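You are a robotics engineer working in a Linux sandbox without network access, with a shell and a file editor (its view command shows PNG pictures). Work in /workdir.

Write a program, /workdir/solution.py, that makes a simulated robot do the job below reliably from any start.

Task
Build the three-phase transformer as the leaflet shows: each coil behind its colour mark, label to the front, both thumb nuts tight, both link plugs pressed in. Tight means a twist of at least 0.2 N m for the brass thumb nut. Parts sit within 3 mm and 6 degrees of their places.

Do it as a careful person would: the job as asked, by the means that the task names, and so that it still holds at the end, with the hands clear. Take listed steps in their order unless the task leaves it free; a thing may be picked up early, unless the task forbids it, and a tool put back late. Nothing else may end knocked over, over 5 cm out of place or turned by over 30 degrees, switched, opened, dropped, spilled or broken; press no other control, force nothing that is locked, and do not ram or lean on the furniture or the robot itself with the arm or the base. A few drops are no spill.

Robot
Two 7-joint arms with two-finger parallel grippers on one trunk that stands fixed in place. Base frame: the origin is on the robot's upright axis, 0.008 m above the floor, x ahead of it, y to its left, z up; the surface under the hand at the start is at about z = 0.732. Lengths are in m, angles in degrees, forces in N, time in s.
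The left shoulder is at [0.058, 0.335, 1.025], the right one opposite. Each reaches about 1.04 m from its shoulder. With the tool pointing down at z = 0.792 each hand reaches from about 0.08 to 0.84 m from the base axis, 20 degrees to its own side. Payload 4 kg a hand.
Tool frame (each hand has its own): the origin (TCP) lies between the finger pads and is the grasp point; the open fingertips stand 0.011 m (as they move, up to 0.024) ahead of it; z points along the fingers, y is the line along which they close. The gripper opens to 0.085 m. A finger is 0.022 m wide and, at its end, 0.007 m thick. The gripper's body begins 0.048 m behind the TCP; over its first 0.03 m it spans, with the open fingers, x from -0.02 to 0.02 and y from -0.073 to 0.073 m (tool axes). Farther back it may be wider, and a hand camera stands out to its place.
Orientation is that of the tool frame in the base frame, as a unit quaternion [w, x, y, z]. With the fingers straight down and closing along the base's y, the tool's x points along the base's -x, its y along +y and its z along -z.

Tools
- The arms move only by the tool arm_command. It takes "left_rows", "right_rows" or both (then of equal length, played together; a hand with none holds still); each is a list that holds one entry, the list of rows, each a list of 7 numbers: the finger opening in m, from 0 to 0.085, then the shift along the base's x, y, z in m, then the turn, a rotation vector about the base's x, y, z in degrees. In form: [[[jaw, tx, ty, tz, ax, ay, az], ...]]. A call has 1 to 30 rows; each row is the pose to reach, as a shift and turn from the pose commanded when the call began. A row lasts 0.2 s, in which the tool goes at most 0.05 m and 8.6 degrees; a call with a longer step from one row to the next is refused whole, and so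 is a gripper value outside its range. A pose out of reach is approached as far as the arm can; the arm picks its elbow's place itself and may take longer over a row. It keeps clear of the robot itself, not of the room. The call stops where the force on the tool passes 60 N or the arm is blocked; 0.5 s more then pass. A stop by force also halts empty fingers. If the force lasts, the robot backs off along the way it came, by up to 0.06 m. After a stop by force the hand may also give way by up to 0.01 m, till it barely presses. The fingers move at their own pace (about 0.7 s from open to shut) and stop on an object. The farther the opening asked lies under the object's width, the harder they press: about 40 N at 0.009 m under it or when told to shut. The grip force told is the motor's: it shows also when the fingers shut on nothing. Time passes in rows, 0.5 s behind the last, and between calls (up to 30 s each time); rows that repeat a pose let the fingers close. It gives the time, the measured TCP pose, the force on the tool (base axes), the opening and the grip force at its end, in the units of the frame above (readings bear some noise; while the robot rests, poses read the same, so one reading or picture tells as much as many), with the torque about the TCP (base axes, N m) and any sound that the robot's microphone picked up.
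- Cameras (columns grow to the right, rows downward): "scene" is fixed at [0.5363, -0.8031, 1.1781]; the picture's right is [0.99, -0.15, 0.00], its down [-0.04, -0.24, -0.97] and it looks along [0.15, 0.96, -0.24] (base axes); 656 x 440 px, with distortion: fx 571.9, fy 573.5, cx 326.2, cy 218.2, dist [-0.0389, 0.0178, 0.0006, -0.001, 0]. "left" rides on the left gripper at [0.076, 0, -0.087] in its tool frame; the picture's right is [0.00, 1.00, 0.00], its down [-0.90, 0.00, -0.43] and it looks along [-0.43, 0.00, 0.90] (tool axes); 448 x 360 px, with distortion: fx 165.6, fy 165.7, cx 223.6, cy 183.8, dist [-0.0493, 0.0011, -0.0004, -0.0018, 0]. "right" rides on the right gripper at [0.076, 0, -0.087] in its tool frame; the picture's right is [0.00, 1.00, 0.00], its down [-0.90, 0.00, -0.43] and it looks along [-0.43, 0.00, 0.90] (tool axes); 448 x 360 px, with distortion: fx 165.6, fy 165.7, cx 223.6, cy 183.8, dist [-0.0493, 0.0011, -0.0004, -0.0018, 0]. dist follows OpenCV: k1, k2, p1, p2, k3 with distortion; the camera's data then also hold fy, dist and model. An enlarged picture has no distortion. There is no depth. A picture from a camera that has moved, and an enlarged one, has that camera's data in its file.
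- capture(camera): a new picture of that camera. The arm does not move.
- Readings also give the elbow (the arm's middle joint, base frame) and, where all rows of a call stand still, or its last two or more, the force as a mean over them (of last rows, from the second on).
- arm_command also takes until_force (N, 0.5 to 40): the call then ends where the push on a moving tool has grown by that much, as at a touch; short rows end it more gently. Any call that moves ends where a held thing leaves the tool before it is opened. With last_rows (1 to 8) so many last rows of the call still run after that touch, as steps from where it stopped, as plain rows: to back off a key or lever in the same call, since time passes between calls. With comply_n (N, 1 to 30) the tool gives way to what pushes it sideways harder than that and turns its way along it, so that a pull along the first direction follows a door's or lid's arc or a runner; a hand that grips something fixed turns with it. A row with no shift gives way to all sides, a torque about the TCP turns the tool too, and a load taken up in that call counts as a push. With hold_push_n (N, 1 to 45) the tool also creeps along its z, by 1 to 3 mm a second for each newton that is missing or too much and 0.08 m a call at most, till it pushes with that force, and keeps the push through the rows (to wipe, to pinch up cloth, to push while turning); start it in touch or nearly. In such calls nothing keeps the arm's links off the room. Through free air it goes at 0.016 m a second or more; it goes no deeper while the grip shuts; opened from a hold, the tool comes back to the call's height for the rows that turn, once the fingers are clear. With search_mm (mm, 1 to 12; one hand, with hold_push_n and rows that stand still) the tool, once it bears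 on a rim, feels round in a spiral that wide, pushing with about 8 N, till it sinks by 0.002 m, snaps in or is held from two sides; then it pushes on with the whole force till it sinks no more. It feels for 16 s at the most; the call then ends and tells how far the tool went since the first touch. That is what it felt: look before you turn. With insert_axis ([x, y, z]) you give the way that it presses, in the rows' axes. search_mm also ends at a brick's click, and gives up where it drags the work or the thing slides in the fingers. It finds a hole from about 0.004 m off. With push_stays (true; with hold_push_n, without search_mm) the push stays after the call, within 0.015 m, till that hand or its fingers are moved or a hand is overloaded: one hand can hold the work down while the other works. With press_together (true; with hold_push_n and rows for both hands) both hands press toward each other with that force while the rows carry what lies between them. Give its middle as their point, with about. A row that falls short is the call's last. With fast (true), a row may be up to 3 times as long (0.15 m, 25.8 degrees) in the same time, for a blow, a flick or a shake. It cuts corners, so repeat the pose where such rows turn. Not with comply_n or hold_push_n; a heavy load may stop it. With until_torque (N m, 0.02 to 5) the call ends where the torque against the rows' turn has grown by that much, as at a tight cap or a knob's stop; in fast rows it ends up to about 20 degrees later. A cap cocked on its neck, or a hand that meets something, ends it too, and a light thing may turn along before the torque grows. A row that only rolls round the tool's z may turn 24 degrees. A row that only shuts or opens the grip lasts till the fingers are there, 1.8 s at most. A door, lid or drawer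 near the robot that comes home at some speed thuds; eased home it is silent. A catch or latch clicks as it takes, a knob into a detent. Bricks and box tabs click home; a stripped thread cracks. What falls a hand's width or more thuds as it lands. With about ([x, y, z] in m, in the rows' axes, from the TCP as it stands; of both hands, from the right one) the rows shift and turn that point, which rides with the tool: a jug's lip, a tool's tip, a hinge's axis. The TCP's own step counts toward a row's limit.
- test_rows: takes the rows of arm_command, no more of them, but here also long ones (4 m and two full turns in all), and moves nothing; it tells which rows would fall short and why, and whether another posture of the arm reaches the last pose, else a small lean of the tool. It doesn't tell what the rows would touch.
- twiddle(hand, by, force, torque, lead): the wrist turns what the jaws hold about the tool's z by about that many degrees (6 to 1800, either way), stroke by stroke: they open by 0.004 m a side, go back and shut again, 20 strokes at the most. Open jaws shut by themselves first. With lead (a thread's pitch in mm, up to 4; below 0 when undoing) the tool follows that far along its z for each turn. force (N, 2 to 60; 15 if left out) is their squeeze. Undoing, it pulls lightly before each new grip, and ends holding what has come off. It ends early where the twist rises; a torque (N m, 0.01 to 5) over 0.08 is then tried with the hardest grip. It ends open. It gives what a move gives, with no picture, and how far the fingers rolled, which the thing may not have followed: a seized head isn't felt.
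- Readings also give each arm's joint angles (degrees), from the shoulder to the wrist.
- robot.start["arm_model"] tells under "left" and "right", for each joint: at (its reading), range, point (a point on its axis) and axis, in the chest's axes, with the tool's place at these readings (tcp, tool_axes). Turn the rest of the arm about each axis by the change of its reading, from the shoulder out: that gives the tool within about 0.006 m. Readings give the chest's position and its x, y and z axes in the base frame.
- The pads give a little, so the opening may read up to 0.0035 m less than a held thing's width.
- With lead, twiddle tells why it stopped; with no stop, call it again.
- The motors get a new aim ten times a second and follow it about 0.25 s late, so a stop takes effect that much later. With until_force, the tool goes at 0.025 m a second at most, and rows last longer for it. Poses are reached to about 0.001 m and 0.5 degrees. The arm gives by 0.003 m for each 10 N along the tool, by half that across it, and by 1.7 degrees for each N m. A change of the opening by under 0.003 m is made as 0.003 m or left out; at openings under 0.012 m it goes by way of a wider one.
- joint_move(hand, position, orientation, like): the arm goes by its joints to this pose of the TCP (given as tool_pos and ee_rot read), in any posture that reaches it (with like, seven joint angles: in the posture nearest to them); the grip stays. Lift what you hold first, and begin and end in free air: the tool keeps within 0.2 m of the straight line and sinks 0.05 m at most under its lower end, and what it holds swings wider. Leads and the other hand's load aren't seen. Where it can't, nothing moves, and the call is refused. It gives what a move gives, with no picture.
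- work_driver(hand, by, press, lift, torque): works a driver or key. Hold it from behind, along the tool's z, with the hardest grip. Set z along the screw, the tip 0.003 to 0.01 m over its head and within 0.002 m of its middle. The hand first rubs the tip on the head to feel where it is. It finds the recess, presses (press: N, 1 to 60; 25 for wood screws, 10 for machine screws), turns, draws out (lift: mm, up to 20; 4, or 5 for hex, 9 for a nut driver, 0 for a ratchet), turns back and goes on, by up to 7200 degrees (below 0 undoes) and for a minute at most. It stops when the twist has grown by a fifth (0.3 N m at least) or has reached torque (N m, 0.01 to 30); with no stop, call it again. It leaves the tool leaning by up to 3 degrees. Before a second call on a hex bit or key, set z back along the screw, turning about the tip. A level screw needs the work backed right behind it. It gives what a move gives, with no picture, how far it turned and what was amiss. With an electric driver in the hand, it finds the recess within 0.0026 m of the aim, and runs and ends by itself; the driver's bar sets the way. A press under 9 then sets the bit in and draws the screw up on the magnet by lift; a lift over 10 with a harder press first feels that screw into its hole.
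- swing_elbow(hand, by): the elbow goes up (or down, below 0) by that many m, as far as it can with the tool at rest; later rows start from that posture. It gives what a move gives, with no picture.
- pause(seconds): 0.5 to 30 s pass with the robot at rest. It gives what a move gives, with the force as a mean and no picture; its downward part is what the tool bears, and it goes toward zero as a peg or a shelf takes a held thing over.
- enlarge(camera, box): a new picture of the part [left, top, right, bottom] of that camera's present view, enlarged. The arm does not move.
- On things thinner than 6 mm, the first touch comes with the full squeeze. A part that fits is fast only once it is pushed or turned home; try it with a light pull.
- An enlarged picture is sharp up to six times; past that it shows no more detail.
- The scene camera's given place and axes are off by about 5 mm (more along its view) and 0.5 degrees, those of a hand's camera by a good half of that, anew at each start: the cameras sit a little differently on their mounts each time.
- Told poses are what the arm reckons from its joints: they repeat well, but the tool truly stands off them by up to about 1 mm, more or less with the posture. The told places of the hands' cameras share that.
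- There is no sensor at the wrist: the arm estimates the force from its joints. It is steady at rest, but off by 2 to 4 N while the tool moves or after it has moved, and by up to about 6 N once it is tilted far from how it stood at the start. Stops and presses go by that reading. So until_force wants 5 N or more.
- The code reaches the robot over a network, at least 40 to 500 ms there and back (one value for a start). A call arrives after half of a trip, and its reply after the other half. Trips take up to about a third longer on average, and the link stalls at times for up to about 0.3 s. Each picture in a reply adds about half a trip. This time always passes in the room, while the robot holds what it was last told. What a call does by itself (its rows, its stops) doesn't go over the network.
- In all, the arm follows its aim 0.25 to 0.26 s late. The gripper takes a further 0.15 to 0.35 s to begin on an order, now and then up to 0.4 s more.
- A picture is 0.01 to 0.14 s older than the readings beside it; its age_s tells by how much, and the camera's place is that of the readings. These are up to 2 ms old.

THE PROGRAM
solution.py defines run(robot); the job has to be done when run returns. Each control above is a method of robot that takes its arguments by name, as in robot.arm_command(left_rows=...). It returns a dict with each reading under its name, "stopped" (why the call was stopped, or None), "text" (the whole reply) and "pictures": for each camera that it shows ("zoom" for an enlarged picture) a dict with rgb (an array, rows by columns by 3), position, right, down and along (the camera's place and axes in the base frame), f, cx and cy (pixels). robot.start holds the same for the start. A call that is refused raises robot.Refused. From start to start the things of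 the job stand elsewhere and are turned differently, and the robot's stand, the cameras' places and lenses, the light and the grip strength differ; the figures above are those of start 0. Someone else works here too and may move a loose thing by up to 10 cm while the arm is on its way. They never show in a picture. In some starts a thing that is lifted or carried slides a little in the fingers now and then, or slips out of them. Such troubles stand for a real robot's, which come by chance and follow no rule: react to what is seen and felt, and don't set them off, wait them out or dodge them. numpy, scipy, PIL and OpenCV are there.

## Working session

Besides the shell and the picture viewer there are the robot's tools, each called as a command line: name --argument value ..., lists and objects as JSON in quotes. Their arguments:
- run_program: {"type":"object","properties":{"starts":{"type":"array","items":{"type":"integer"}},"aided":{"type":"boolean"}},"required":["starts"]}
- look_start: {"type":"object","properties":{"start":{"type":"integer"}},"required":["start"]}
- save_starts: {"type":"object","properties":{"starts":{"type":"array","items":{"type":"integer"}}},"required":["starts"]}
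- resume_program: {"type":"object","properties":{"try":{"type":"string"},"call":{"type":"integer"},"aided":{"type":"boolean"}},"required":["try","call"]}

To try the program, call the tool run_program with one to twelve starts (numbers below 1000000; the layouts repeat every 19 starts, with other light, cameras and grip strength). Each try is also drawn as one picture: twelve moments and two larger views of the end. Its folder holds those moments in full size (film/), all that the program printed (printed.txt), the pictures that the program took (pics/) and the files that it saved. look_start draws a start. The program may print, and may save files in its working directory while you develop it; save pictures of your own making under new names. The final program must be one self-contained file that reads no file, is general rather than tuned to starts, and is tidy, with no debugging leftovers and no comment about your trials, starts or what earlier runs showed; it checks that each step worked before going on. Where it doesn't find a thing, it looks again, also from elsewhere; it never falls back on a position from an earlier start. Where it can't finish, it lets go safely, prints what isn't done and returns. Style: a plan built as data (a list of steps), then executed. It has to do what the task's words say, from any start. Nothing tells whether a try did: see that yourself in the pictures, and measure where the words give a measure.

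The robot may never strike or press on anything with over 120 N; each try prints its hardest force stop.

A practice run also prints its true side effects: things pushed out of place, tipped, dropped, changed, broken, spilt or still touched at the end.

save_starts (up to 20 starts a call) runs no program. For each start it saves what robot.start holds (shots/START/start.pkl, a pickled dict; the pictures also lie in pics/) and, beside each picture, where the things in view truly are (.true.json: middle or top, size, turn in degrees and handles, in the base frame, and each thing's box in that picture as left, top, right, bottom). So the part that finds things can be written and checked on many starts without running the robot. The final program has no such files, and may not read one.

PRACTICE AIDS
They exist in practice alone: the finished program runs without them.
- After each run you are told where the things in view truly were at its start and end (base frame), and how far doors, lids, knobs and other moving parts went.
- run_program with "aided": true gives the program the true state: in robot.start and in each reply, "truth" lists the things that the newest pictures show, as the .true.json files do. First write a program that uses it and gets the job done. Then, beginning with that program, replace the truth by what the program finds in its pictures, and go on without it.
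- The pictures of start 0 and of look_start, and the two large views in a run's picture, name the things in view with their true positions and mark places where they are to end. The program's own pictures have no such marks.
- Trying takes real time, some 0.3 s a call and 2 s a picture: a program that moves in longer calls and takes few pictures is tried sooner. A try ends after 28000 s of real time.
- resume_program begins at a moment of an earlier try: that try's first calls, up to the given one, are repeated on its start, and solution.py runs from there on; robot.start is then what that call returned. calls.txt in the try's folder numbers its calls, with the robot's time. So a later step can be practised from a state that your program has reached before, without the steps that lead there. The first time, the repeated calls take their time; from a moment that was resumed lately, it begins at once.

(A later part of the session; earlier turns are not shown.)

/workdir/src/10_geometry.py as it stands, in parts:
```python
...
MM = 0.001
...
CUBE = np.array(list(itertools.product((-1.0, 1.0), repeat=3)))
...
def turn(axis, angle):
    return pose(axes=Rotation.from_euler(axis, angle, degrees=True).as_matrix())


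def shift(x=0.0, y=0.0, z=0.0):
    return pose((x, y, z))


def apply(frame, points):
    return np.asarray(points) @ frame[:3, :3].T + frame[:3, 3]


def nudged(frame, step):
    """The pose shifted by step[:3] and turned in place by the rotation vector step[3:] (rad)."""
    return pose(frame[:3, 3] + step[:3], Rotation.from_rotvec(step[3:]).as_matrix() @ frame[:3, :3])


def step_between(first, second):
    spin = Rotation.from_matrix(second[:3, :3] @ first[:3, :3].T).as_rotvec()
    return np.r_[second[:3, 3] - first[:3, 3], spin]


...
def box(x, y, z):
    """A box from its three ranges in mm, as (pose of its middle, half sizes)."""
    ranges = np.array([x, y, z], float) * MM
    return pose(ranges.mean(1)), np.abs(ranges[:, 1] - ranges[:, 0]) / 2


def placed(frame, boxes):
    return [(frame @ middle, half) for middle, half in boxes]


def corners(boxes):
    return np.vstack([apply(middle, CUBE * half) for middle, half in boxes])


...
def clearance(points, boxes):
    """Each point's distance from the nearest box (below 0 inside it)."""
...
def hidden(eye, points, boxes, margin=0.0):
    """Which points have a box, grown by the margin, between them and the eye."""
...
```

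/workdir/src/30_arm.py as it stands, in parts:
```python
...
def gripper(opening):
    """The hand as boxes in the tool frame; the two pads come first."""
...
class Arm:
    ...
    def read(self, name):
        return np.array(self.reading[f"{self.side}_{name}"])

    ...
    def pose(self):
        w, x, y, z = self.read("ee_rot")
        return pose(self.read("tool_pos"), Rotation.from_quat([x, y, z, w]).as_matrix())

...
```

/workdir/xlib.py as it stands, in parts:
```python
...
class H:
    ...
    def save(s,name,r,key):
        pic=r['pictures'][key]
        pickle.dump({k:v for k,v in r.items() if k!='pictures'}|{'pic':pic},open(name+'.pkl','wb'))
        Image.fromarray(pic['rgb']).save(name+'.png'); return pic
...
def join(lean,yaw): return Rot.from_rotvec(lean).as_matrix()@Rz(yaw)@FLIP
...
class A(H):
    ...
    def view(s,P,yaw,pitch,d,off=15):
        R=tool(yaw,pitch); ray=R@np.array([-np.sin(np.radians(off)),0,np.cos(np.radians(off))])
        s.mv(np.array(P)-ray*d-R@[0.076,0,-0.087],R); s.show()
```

View /workdir/tmp/a.png

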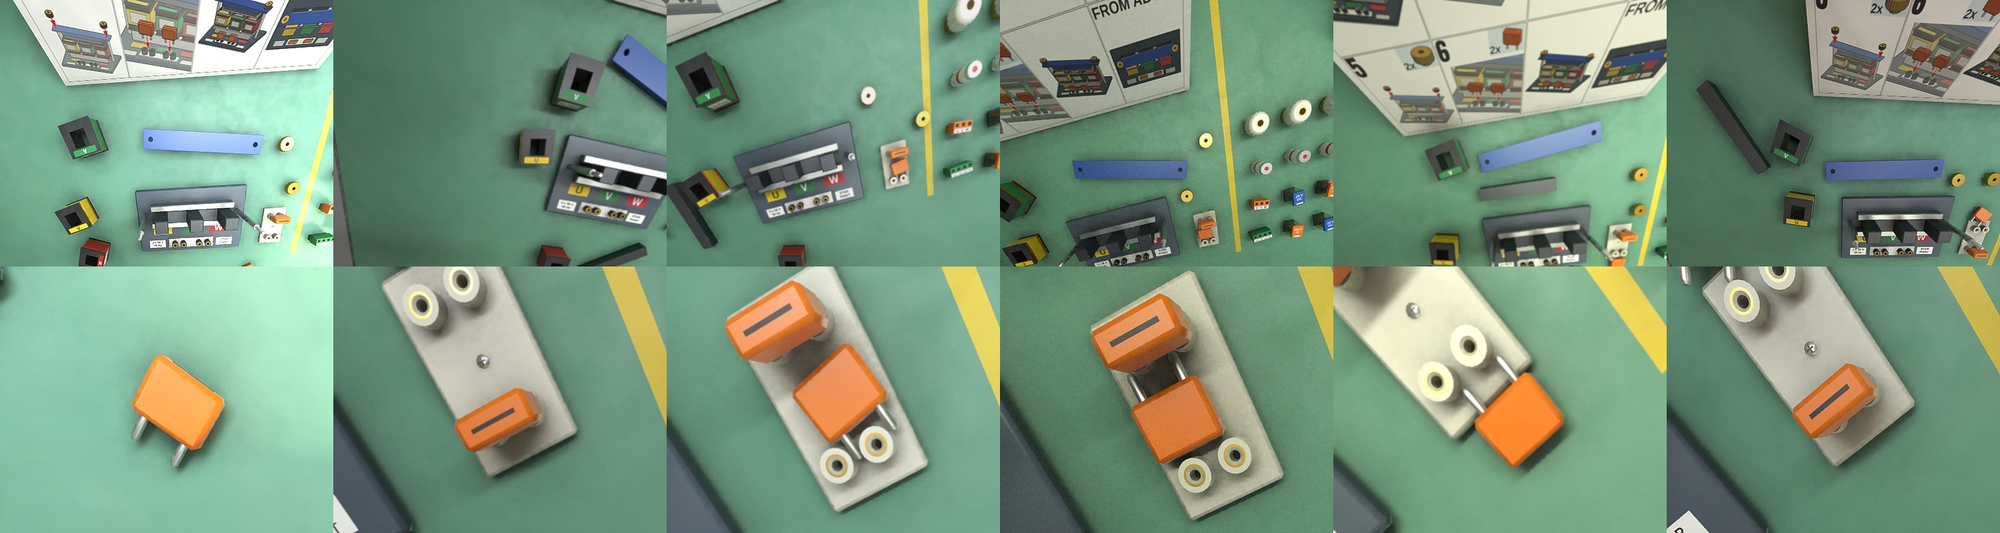

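```bash
cd /workdir; cat > src/20_shapes.py <<'E'
# ---------------------------------------------------------------------------
# The kit's shapes, given in mm. Each has x along the transformer, y to its back
# and z up from its own underside.
# ---------------------------------------------------------------------------

SIDES = (-1, 1)
COLOURS = ("mat", "red", "green", "yellow", "blue", "orange", "brass", "iron", "white", "pin", "hole")
LIMB_X = {"yellow": -62, "green": 0, "red": 62}
CORE_Y, RAIL_TOP, LIMB_TOP = 20, 40, 94
STUD_X, STUD_TOP = 97, 135
SOCKET_X, SOCKET_Y, SOCKET_TOP = 27, -50, 30
PIN_X, PIN_LENGTH = 9.5, 13


def line(start, end, spacing=2.5):
    """Edge samples: rows of a point and the edge's direction there."""
    start, way = np.array(start, float), np.subtract(end, start)
    count = max(int(norm(way) / spacing), 2)
    parts = (np.arange(count)[:, None] + 0.5) / count
    return np.c_[(start + parts * way) * MM, np.tile(way / norm(way), (count, 1))]


def rectangle(x, y, z, half_x, half_y, spacing=2.5):
    ends = [(x + i * half_x, y + j * half_y, z) for i, j in ((-1, -1), (1, -1), (1, 1), (-1, 1))]
    return np.vstack([line(ends[k - 1], ends[k], spacing) for k in range(4)])


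def uprights(x, y, heights, half_x, half_y, spacing=2.5):
    return np.vstack([line(*[(x + i * half_x, y + j * half_y, z) for z in heights], spacing)
                      for i in SIDES for j in SIDES])


def circle(x, y, z, radius, count=24):
    angles = np.arange(count) * 2 * np.pi / count
    cos, sin = np.cos(angles), np.sin(angles)
    return np.c_[np.c_[x + radius * cos, y + radius * sin, z + 0 * cos] * MM, -sin, cos, 0 * cos]


def disc(radius, heights):
    """A cylinder as a fan of boxes."""
    strip = [box((-0.97 * radius, 0.97 * radius), (-0.26 * radius, 0.26 * radius), heights)]
    return [placed(turn("z", angle), strip)[0] for angle in range(0, 180, 30)]


def facets(solids, spacing):
    """Small cells that cover the outside of the boxes: middles, and normals as long as their area."""
    points, normals = [], []
    for index, (middle, half) in enumerate(solids):
        counts = np.ceil(2 * half / spacing).astype(int)
        for axis, side in itertools.product(range(3), SIDES):
            ticks = [[side] if k == axis else (2 * np.arange(n) + 1) / n - 1 for k, n in enumerate(counts)]
            cells = apply(middle, np.stack(np.meshgrid(*ticks), -1).reshape(-1, 3) * half)
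            normal = side * middle[:3, axis]
            bare = (clearance(cells + 1e-5 * normal, solids) > 0) & (clearance(cells, solids[:index]) > 1e-6)
            points.append(cells[bare])
            normals.append(np.tile(normal * 4 * half.prod() / half[axis] / len(cells), (bare.sum(), 1)))
    return np.vstack(points), np.vstack(normals)


class Shape:
    """How a thing looks: solid boxes, sharp edges, upright round rods and the colour of its faces."""

    def __init__(self, solids, edges, paint, grain, rods=(), painted=None):
        self.solids, self.edges, self.rods = solids, np.vstack(edges), rods
        self.corners = corners(solids)
        self.middle = (self.corners.min(0) + self.corners.max(0)) / 2
        self.radius = norm(self.corners - self.middle, axis=1).max()
        self.cells, self.normals = facets(painted or solids, grain * MM)
        self.paint = np.array([COLOURS.index(paint(*cell / MM)) for cell in self.cells])

    def outline(self, eye):
        """The edges, with the flanks of the rods as an eye at this place sees them."""
        edges = [self.edges]
        for x, y, heights, radius in self.rods:
            way = eye[:2] / MM - (x, y)
            for side in SIDES:
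                angle = np.arctan2(way[1], way[0]) + side * np.arccos(min(radius / norm(way), 1))
                ends = [(x + radius * np.cos(angle), y + radius * np.sin(angle), z) for z in heights]
                edges.append(line(*ends, spacing=radius / 2))
        return np.vstack(edges)


def base_shape():
    def paint(x, y, z):
        for colour, middle in LIMB_X.items():
            if abs(x - middle) < 20 and abs(y + 18) < 10:
                return colour
        return "white" if abs(y + 51) < 10 and (abs(x) < 10 or 58 < abs(x) < 94) else "iron"

    sockets = [i * SOCKET_X + j * PIN_X for i in SIDES for j in SIDES]
    studs = [side * STUD_X for side in SIDES]
    solids = [box((-115, 115), (-72, 72), (0, 14)), box((-84, 84), (-3, 43), (14, RAIL_TOP))]
    solids += [box((x - 12, x + 12), (8, 32), (14, LIMB_TOP - 1.5)) for x in LIMB_X.values()]
    solids += [box((x - 6.5, x + 6.5), (-56.5, -43.5), (14, SOCKET_TOP)) for x in sockets]
    edges = [rectangle(side * 76, -52, 14, 18.05, 9.1) for side in SIDES]
    edges += [circle(x, SOCKET_Y, SOCKET_TOP, radius) for x in sockets for radius in (3.45, 4.65)]
    for x in LIMB_X.values():
        edges += [rectangle(x, -18, 14, 20, 10), rectangle(x, CORE_Y, LIMB_TOP, 10.5, 10.5),
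                  uprights(x, CORE_Y, (45, 91), 12, 12, 4)]
    rods = []
    for x in studs:
        edges += [circle(x, CORE_Y, STUD_TOP, 2, 16)]
        rods += [(x, CORE_Y, (40, 110), 4.95), (x, CORE_Y, (115, 133.5), 2.97)]
    return Shape(solids, edges, paint, 5, rods, painted=[box((-105, 105), (-68, -5), (13.9, 14))])


def holder_shape():
    tubes = [(i * PIN_X, j * 25) for i in SIDES for j in SIDES]
    solids = [box((-21, 21), (-42, 42), (0, 6))]
    solids += [box((x - 6.5, x + 6.5), (y - 6.5, y + 6.5), (6, 19)) for x, y in tubes]
    return Shape(solids, [rectangle(0, 0, 5, 21, 42)], lambda x, y, z: "white", 4, painted=solids[:1])


def coil_shape(colour):
    def paint(x, y, z):
        if z > 52 and abs(x) < 20 and abs(y + 19.5) < 4.5:
            return colour
        if abs(z - 26.2) > 23.2:
            return "iron"
        if abs(z - 26) > 16:
            return "orange"
        return "white" if y < -24 and abs(x) < 17 and abs(z - 26) < 10 else colour

    solids = [box((-25, 25), (-25, 25), (3, 49.4))]
    solids += [box((-26, 26), (-26, 26), heights) for heights in ((0, 3), (49.4, 52.4))]
    edges = [rectangle(0, 0, z, 26, 26) for z in (0, 49.4, 52.4)]
    edges += [rectangle(0, 0, 52.4, 12.6, 12.6, 1.5), rectangle(0, -19.5, 52.4, 20, 4.5, 1.5),
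              uprights(0, 0, (10, 42), 25, 25)]
    return Shape(solids, edges, paint, 3.3)


def yoke_shape():
    edges = [rectangle(0, 0, z, 74, 12) for z in (0, 24)] + [uprights(0, 0, (0, 24), 74, 12)]
    return Shape([box((-74, 74), (-12, 12), (0, 24))], edges, lambda x, y, z: "iron", 5)


def bar_shape():
    solids = [box((-110, 110), (-16.5, 16.5), (9, 15))]
    solids += [box((-74, 74), (side * 13, side * 16.5), (0, 9)) for side in SIDES]
    edges = [rectangle(0, 0, z, 109.9, 16.4) for z in (9.1, 14.9)]
    for side in SIDES:
        edges += [circle(side * STUD_X, 0, z, 4.3, 32) for z in (9, 15)]
        edges += [line((-74, side * 16.5, 0), (74, side * 16.5, 0))]
    return Shape(solids, edges, lambda x, y, z: "blue", 6)


def nut_shape():
    def paint(x, y, z):
        return "hole" if np.hypot(x, y) < 3 else "brass"

    edges = [circle(0, 0, z, 3.3, 32) for z in (0, 16.4)] + [circle(0, 0, z, 12.5, 61) for z in (5.6, 16)]
    return Shape(disc(12.4, (5.4, 16.4)) + disc(7, (0, 5.4)), edges, paint, 2.2, [(0, 0, (6, 16), 12.9)])


def plug_shape():
    def paint(x, y, z):
        if z > 34.9 and abs(x) < 9.5 and abs(y) < 0.9:
            return "pin"
        return "orange" if z > PIN_LENGTH - 0.1 else "pin"

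    body = (PIN_LENGTH, 33)
    solids = [box((-13.5, 13.5), (-6.5, 6.5), body), box((-15.5, 15.5), (-4.5, 4.5), body),
              box((-13.5, 13.5), (-4.5, 4.5), (33, 35))]
    edges = [rectangle(0, 0, 35, 9.55, 0.9, 0.8), rectangle(0, 0, 35, 13.5, 4.5, 1.5),
             uprights(0, 0, body, 15.5, 4.5, 1.5), uprights(0, 0, body, 13.5, 6.5, 1.5)]
    for side, z in itertools.product(SIDES, body):
        edges += [line((-13.5, side * 6.5, z), (13.5, side * 6.5, z), 1.5),
                  line((side * 15.5, -4.5, z), (side * 15.5, 4.5, z), 1.5)]
    pins = [side * PIN_X for side in SIDES]
    solids += [box((x - 1.5, x + 1.5), (-1.5, 1.5), (0, PIN_LENGTH)) for x in pins]
    return Shape(solids, edges, paint, 2, [(x, 0, (2, 12), 2) for x in pins])


BASE, HOLDER, YOKE, BAR = base_shape(), holder_shape(), yoke_shape(), bar_shape()
NUT, PLUG = nut_shape(), plug_shape()
STUDS = [box((x - r, x + r), (CORE_Y - r, CORE_Y + r), (14, top))
         for x in (-STUD_X, STUD_X) for r, top in ((5, 112), (3, STUD_TOP))]
E
cat > src/40_sight.py <<'E'
# ---------------------------------------------------------------------------
# Pictures, and fitting shapes to them
# ---------------------------------------------------------------------------

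def camera_pose(picture):
    axes = np.column_stack([picture[name] for name in ("right", "down", "along")])
    return pose(picture["position"], Rotation.from_matrix(axes).as_matrix())


def sample(image, pixels):
    """The image's values at an array of pixel positions, 0 outside it."""
    flat = pixels.reshape(-1, pixels.shape[-2], 2).astype(np.float32)
    return cv2.remap(image, flat, None, cv2.INTER_LINEAR).reshape(pixels.shape[:-1] + image.shape[2:])


class View:
    """An enlarged picture from the hand camera, with where the camera and the hand were."""

    def __init__(self, eye, picture, opening):
        self.eye, self.rgb, self.focus = eye, picture["rgb"], picture["f"]
        self.centre = np.array([picture["cx"], picture["cy"]]) - 0.5
        self.size = np.array(self.rgb.shape[1::-1])
        self.told, self.opening = camera_pose(picture), opening
        self.tone = cv2.GaussianBlur(np.sqrt(self.rgb.astype(np.float32) / 255 + 0.02), (0, 0), 0.8)

    @property
    def camera(self):
        return self.told @ self.eye.correction

    @property
    def tool(self):
        return self.told @ inv(self.eye.mount)

    @property
    def hand(self):
        return placed(self.tool, gripper(self.opening)[:-4])

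    def project(self, points, camera=None):
        camera = self.camera if camera is None else camera
        local = (points - camera[:3, 3]) @ camera[:3, :3]
        return self.centre + self.focus * local[..., :2] / np.maximum(local[..., 2:], 0.005)

    def on_level(self, pixels, height):
        """Where the rays through these pixels meet a level plane."""
        rays = np.c_[(pixels - self.centre) / self.focus, np.ones(len(pixels))] @ self.camera[:3, :3].T
        return self.camera[:3, 3] + rays * (height - self.camera[2, 3]) / np.minimum(rays[:, 2:], -0.05)

    def scale(self, point):
        """Pixels per metre at this point."""
        return self.focus / max((point - self.camera[:3, 3]) @ self.camera[:3, 2], 0.02)

    def shows(self, pixels, border=0):
        return ((pixels > border) & (pixels < self.size - 1 - border)).all(-1)

    def cover(self, boxes, margin=0.0):
        """The pixels that these boxes, grown by the margin, cover."""
        mask = np.zeros(self.rgb.shape[:2], np.uint8)
        for middle, half in boxes:
            pixels = np.clip(self.project(apply(middle, CUBE * (half + margin))), -9000, 9000)
            cv2.fillConvexPoly(mask, cv2.convexHull(np.round(pixels).astype(np.int32)), 1)
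        return mask > 0


class Match:
    """A shape's visible edge samples in one view, each paired with the nearest edge in the picture."""

    def __init__(self, view, shape, frame, reach, blockers=()):
        eye = view.camera[:3, 3]
        edges = shape.outline(apply(inv(frame), eye))
        points = apply(frame, edges[:, :3])
        self.reach = float(np.clip(np.round(reach * view.scale(apply(frame, shape.middle))), 2, 25))
        seen = view.shows(view.project(points), self.reach + 3)
        seen &= ~hidden(eye, points, placed(frame, shape.solids), -0.25 * MM)
        seen &= ~hidden(eye, points, view.hand + list(blockers), 0.8 * MM)
        self.view, self.expected = view, int(seen.sum())
        self.points, self.normals, self.targets = np.zeros((0, 3)), np.zeros((0, 2)), np.zeros(0)
        if self.expected:
            self.pair(frame, edges[seen])

    def pair(self, frame, edges):
        pixels = self.view.project(apply(frame, edges[:, :3]))
        along = self.view.project(apply(frame, edges[:, :3] + 1e-4 * edges[:, 3:])) - pixels
        along /= norm(along, axis=1, keepdims=True) + 1e-12
        across = np.c_[-along[:, 1], along[:, 0]]
        offsets = np.arange(-self.reach - 1, self.reach + 1.1, 0.5)
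        scan = pixels[:, None] + offsets[:, None] * across[:, None]
        profile = np.mean([sample(self.view.tone, scan + k * along[:, None]) for k in range(-2, 3)], 0)
        slope = norm(profile[:, 2:] - profile[:, :-2], axis=2)
        before, here, after, offsets = slope[:, :-2], slope[:, 1:-1], slope[:, 2:], offsets[2:-2]
        merit = (here >= np.maximum(before, after)) * here / (here + 0.03) * np.exp(-(offsets / self.reach) ** 2)
        best = np.arange(len(edges)), merit.argmax(1)
        curve = np.minimum(before[best] - 2 * here[best] + after[best], -1e-9)
        targets = (pixels * across).sum(1) + offsets[best[1]] + 0.25 * (before[best] - after[best]) / curve
        found = merit[best] > 0.22
        self.points, self.normals, self.targets = edges[found, :3], across[found], targets[found]

    def errors(self, frame, camera=None):
        return (self.view.project(apply(frame, self.points), camera) * self.normals).sum(1) - self.targets

    def residuals(self, frame, camera=None):
        """The errors in pixels, with those of stray pairs damped."""
        errors, soft = self.errors(frame, camera), self.reach / 4
        return np.sign(errors) * soft * np.sqrt(np.log1p((errors / soft) ** 2))


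def leeway(shifts, turns):
    """How far a fit may stray: shifts in mm and turns in degrees, along and about x, y and z."""
    return np.r_[np.broadcast_to(shifts, 3) * MM, np.radians(np.broadcast_to(turns, 3))]


def fit_edges(views, shape, guess, slack, blockers=(), reaches=(2.5, 1.5, 0.8, 0.5), start=None):
    """Refines a pose on the pictures' edges; returns it with the share of edges that agree."""
    pivot = shift(*shape.middle)

    def moved(steps):
        return nudged(guess @ pivot, steps * slack) @ inv(pivot)

    def residuals(steps):
        frame = moved(steps)
        return np.concatenate([match.residuals(frame) for match in matches] + [steps])

    steps = np.zeros(6) if start is None else step_between(guess @ pivot, start @ pivot) / slack
    for reach in reaches:
        matches = [Match(view, shape, moved(steps), reach * MM, blockers) for view in views]
        steps = least_squares(residuals, steps, method="lm", max_nfev=70).x
    frame = moved(steps)
    agreeing = sum((np.abs(match.errors(frame)) < 1).sum() for match in matches)
    return frame, agreeing / max(sum(match.expected for match in matches), 30)


def fit_mount(views, eye, base):
    """Finds how the camera really sits on the hand from views of the base; returns the base's pose."""
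    slack = np.r_[leeway(4, 0.5), leeway(10, (0.05, 0.05, 3)), np.tile(leeway(0.25, 0.04), len(views))]
    start, steps = eye.correction, np.zeros(len(slack))

    def unpack(steps):
        mount, frame, *wobbles = (steps * slack).reshape(-1, 6)
        correction = start @ nudged(np.eye(4), mount)
        cameras = [nudged(view.told, wobble) @ correction for view, wobble in zip(views, wobbles)]
        return correction, nudged(base, frame), cameras

    def residuals(steps):
        _, frame, cameras = unpack(steps)
        return np.concatenate([match.errors(frame, camera)[close] for match, camera, close
                               in zip(matches, cameras, agreeing)] + [steps])

    frames = [fit_edges([view], BASE, base, leeway(5, 0.5), reaches=(7, 5, 3, 1.5, 0.8))[0] for view in views]
    matches = [Match(view, BASE, frame, 0.8 * MM) for view, frame in zip(views, frames)]
    agreeing = [np.abs(match.errors(frame)) < 0.7 for match, frame in zip(matches, frames)]
    eye.correction, base, _ = unpack(least_squares(residuals, steps, method="lm").x)
    return base
E
cat > off.py <<'E'
import glob,pickle,time
exec(''.join(open(f).read()+'\n\n' for f in sorted(glob.glob('src/[0-4]*.py'))))
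from PIL import Image
np.set_printoptions(precision=2,suppress=True,linewidth=200)
class E0: pass
def load(f):
    D=pickle.load(open(f,'rb')); e=E0(); e.correction=np.eye(4); e.balance=None
    ms=[inv(d['tool'])@camera_pose(d['pic']) for d in D]; st=np.array([step_between(ms[0],m) for m in ms]); e.mount=nudged(ms[0],st.mean(0)); e.sd=st.std(0)
    V=[View(e,d['pic'],d['opening']) for d in D]
    for v,d in zip(V,D): v.tag=d['tag']
    T=list({(t['name'],tuple(t['centre'])):t for d in D for t in d['truth']}.values())
    return e,V,T
def tp(t): return pose([*t['centre'][:2],t['foot_top_z'][0]])@turn('z',t['yaw'])
def mmdeg(s): return np.r_[s[:3]*1e3,np.degrees(s[3:])]
def overlay(v,items,sc=1.0,blockers=()):
    im=cv2.resize(v.rgb,None,fx=sc,fy=sc,interpolation=cv2.INTER_CUBIC)
    for shape,f in items:
        eye=v.camera[:3,3]; P=apply(f,shape.outline(apply(inv(f),eye))[:,:3]); P=P[~hidden(eye,P,placed(f,shape.solids),-0.00025)&~hidden(eye,P,v.hand+list(blockers))]
        for q in v.project(P):
            if abs(q).max()<2000: cv2.circle(im,tuple(int(round(w*16)) for w in (q+.5)*sc-.5),13,(255,0,255),-1,cv2.LINE_AA,4)
    return im
def sheet(ims,cols,name='tmp/a.png',sc=1):
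    ims=[cv2.resize(i,None,fx=sc,fy=sc,interpolation=cv2.INTER_AREA) for i in ims]
    while len(ims)%cols: ims.append(ims[0]*0)
    Image.fromarray(np.vstack([np.hstack(ims[i:i+cols]) for i in range(0,len(ims),cols)])).save(name)
E
cat > t1.py <<'E'
from off import *
import matplotlib
E
cat > t1.py <<'E'
from off import *
SH={'iron yoke':YOKE,'clamp bar':BAR,'brass thumb nut':NUT,'link plug':PLUG}|{c+' coil':coil_shape(c) for c in LIMB_X}
print({k:len(s.cells) for k,s in SH.items()})
S=[];ims=[]
for n,f in enumerate(sorted(glob.glob('runs/00*/data.pkl'))):
    e,V,T=load(f); b=tp([t for t in T if t['name']=='transformer base'][0]); t0=time.time()
    B=fit_mount([v for v in V if v.tag=='base'],e,b)
    print(f,'mount',e.mount[:3,3]*1e3,mmdeg(e.sd),'corr',mmdeg(step_between(np.eye(4),e.correction)),'B',mmdeg(step_between(b,B)),round(time.time()-t0,1),[round(fit_edges([v],BASE,B,leeway(1,.1))[1],2) for v in V if v.tag=='base'])
    px=np.vstack([v.rgb[::4,::4].reshape(-1,3) for v in V[:6]]).astype(float); g=px[(px[:,1]>1.15*px[:,0])&(px[:,1]>1.03*px[:,2])&(px[:,1]<245)&(px[:,1]>50)]
    mat=np.median(g/g[:,1:2],0); out='   mat '+str(mat)
    items=[(BASE,B,[v for v in V if v.tag=='base'],'base')]
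    for t in T:
        if t['name'] in SH and t['tilt']==0:
            vs=sorted([v for v in V if v.tag==t['name']],key=lambda v:norm(v.project(np.array(t['centre']))-v.size/2))[:2]
            F,q=fit_edges(vs,SH[t['name']],tp(t),leeway(2,(1,1,3))); out+=f" {t['name'][:6]} {mmdeg(step_between(tp(t),F))[:3].round(1)} {q:.2f}"; items.append((SH[t['name']],F,vs,t['name']))
    print(out)
    for s,F,vs,nm in items:
        for v in vs:
            P=apply(F,s.cells); N=s.normals@F[:3,:3].T; d=v.camera[:3,3]-P; c=(N*d).sum(1)/norm(N,axis=1)/norm(d,axis=1); uv=v.project(P)
            ok=(c>0.25)&v.shows(uv,2)&~hidden(v.camera[:3,3],P,placed(F,s.solids),-0.0002)
            col=sample(v.rgb.astype(np.float32),uv); px=v.rgb.reshape(-1,3).astype(float); m=px[norm(px/(px[:,1:2]+1)-mat,axis=1)<0.15]; lev=np.median(m[:,1])
            for k in np.where(ok)[0]: S.append((n,s.paint[k],N[k,2]>1e-9,nm=='base',*(col[k]/mat*[.65,1,.8]),lev))
            for c in m[::1500]: S.append((n,0,1,0,*(c/mat*[.65,1,.8]),lev))
    v=[v for v in V if v.tag=='link plug'][n%2*2]; ims.append(overlay(v,[(HOLDER,B@shift(.187,-.025))]))
S=np.array(S); np.save('tmp/cols.npy',S)
hsv=cv2.cvtColor((S[None,:,4:7]/255).astype(np.float32),cv2.COLOR_RGB2HSV)[0]; hsv[:,0]=(hsv[:,0]+40)%360-40; hsv[:,2]*=255/S[:,7]
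for c in range(len(COLOURS)):
    for top in (1,0):
        k=(S[:,1]==c)&(S[:,2]==top)&((S[:,3]==0)|(c!=7))
        if k.sum()>5: print(COLOURS[c],top,k.sum(),*[f'{a}{np.percentile(hsv[k,i],[2,15,50,85,98]).round(2 if i else 0)}' for i,a in enumerate('HSV')])
sheet(ims[:4],4)
E
python3 t1.py
```

```text
{'iron yoke': 650, 'clamp bar': 738, 'brass thumb nut': 459, 'link plug': 868, 'yellow coil': 1600, 'green coil': 1600, 'red coil': 1600}
runs/007_start15/data.pkl mount [ 76.23   0.24 -86.54] [0.23 0.34 0.18 0.07 0.06 0.06] corr [-1.44 -0.33 -2.73 -0.04  0.22 -0.16] B [-0.18  0.14 -0.15  0.01 -0.   -0.43] 0.3 [np.float64(0.98), np.float64(0.96), np.float64(0.98), np.float64(0.97), np.float64(0.98), np.float64(1.0)]
   mat [0.7  1.   0.85] yellow [-0.4 -0.4 -0.1] 0.93 green  [-0.8  0.7  0.1] 0.93 red co [-0.5 -0.6  0.4] 0.93 iron y [-0.6 -0.1  0.8] 0.85 clamp  [-0.2  0.1 -0. ] 0.91 brass  [-0.2  0.1  0.1] 0.58 brass  [ 0.1 -0.1 -0.4] 0.71 link p [0.  0.4 0.6] 0.95
runs/008_start10/data.pkl mount [ 76.34   0.23 -86.66] [0.28 0.3  0.3  0.06 0.05 0.05] corr [ 2.   -2.98 -3.28  0.19 -0.24 -0.  ] B [ 0.22  0.14  1.64  0.06 -0.21  0.02] 0.5 [np.float64(0.81), np.float64(0.82), np.float64(0.86), np.float64(0.9), np.float64(0.86), np.float64(0.87)]
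   mat [0.7  1.   0.83] yellow [1.3 1.1 1.3] 0.94 green  [1.  0.6 0.7] 0.97 red co [1.5 0.2 1.1] 0.89 iron y [ 0.8 -0.2  1.2] 0.98 clamp  [1.7 0.4 0.6] 0.84 brass  [ 1.  -0.   1.2] 0.58 link p [0.9 0.2 1.7] 0.89 brass  [0.9 0.9 1.4] 0.63
runs/009_start0/data.pkl mount [ 76.28   0.22 -86.52] [0.14 0.25 0.21 0.06 0.05 0.05] corr [-3.55 -0.6   3.11  0.23 -0.46  0.4 ] B [ 0.47  0.45 -0.45  0.18 -0.12 -0.17] 0.4 [np.float64(0.9), np.float64(0.84), np.float64(0.88), np.float64(0.95), np.float64(0.86), np.float64(0.91)]
   mat [0.7  1.   0.84] yellow [ 0.5 -1.  -0.5] 0.73 green  [ 0.9 -0.6  0.1] 0.73 red co [-0.  -0.2 -0.3] 0.70 iron y [0.8 0.  0.3] 0.83 clamp  [0.5 0.3 0.8] 0.75 brass  [ 0.1 -0.9 -0. ] 0.44 brass  [ 0.  -0.8 -0.2] 0.45 link p [0.1 0.1 4.3] 0.67
runs/009_start11/data.pkl mount [ 76.34   0.25 -86.72] [0.19 0.32 0.24 0.08 0.07 0.06] corr [ 0.93 -0.81  4.18  0.09 -0.04 -0.49] B [-0.41  0.81 -0.31  0.13  0.04  0.04] 0.3 [np.float64(0.98), np.float64(0.96), np.float64(0.97), np.float64(0.95), np.float64(0.95), np.float64(0.97)]
   mat [0.68 1.   0.78] yellow [-1.8  0.8 -0.5] 0.93 green  [-1.1  1.2 -0.4] 0.92 red co [-0.9  0.5 -0.4] 0.93 iron y [-1.5 -0.1 -2.4] 0.79 clamp  [-0.7  1.4 -0.9] 1.00 brass  [-0.7  1.4 -0.4] 0.56 brass  [-0.4  1.4 -0.7] 0.58 link p [-0.5  2.  -1.8] 0.89
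runs/009_start18/data.pkl mount [ 76.24   0.18 -86.66] [0.21 0.2  0.21 0.05 0.05 0.05] corr [-2.05  1.11 -2.36 -0.1   0.02  0.  ] B [ 0.    0.37 -0.01 -0.   -0.13 -0.14] 0.3 [np.float64(0.82), np.float64(0.83), np.float64(0.83), np.float64(0.9), np.float64(0.83), np.float64(0.85)]
   mat [0.7  1.   0.77] yellow [ 0.6 -0.2 -0.3] 0.96 green  [ 0.7 -0.2 -0.3] 0.91 red co [ 0.2  0.2 -0. ] 0.94 iron y [-0.   0.8 -2.3] 0.96 clamp  [ 0.4 -0.7 -0.2] 0.98 brass  [ 0.9 -0.4  0.3] 0.53 brass  [ 0.8 -0.3  0.2] 0.53 link p [0.4 0.  0.1] 0.94
runs/009_start5/data.pkl mount [ 76.26   0.17 -86.67] [0.17 0.42 0.23 0.06 0.05 0.05] corr [-0.82  1.06  3.59 -0.1   0.04  0.12] B [-0.51  0.53  0.28  0.04 -0.01 -0.24] 0.4 [np.float64(0.99), np.float64(0.94), np.float64(0.98), np.float64(0.98), np.float64(0.95), np.float64(0.98)]
   mat [0.7  1.   0.81] yellow [0.4 0.7 0.2] 0.96 green  [-0.3  0.  -0.1] 0.97 red co [ 0.1  0.2 -0.1] 0.93 iron y [-0.4  0.6  0. ] 0.93 clamp  [-0.4  0.1 -0.2] 1.00 brass  [-0.1 -0.1  0.3] 0.74 link p [0.1 0.7 0.1] 0.95 brass  [-0.1 -0.   0.1] 0.71
mat 1 10004 H[137. 144. 146. 149. 152.] S[0.28 0.32 0.34 0.37 0.39] V[0.38 0.86 1.   1.1  1.22]
red 1 1440 H[ -1.   0.   1.  11. 112.] S[0.06 0.28 0.56 0.63 0.69] V[0.75 0.93 1.18 1.3  1.69]
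green 1 1440 H[128. 134. 136. 138. 140.] S[0.1  0.39 0.5  0.55 0.59] V[0.55 0.68 0.86 1.05 1.53]
yellow 1 1440 H[52. 54. 56. 57. 65.] S[0.4  0.56 0.72 0.79 0.86] V[0.28 0.66 1.21 1.45 1.59]
blue 1 2664 H[207. 215. 218. 220. 221.] S[0.34 0.38 0.47 0.61 0.65] V[0.87 1.03 1.12 1.25 1.41]
orange 1 1176 H[25. 26. 28. 35. 46.] S[0.43 0.56 0.67 0.83 0.85] V[1.   1.07 1.33 1.5  1.58]
brass 1 2409 H[ 49.  56.  70. 106. 170.] S[0.07 0.1  0.39 0.53 0.64] V[0.48 1.09 1.44 1.63 1.78]
iron 1 10152 H[ 12. 116. 148. 168. 188.] S[0.06 0.08 0.11 0.32 0.58] V[0.04 0.21 0.53 0.79 0.96]
white 1 3141 H[103. 119. 130. 177. 193.] S[0.06 0.07 0.08 0.13 0.21] V[0.6  0.88 1.44 1.73 1.96]
pin 1 120 H[ 38.  74. 112. 145. 164.] S[0.04 0.06 0.07 0.09 0.16] V[0.52 0.53 0.57 0.6  0.64]
hole 1 120 H[ 20.  44.  54.  76. 110.] S[0.18 0.37 0.54 0.82 0.99] V[0.14 0.22 0.33 0.4  0.46]
```

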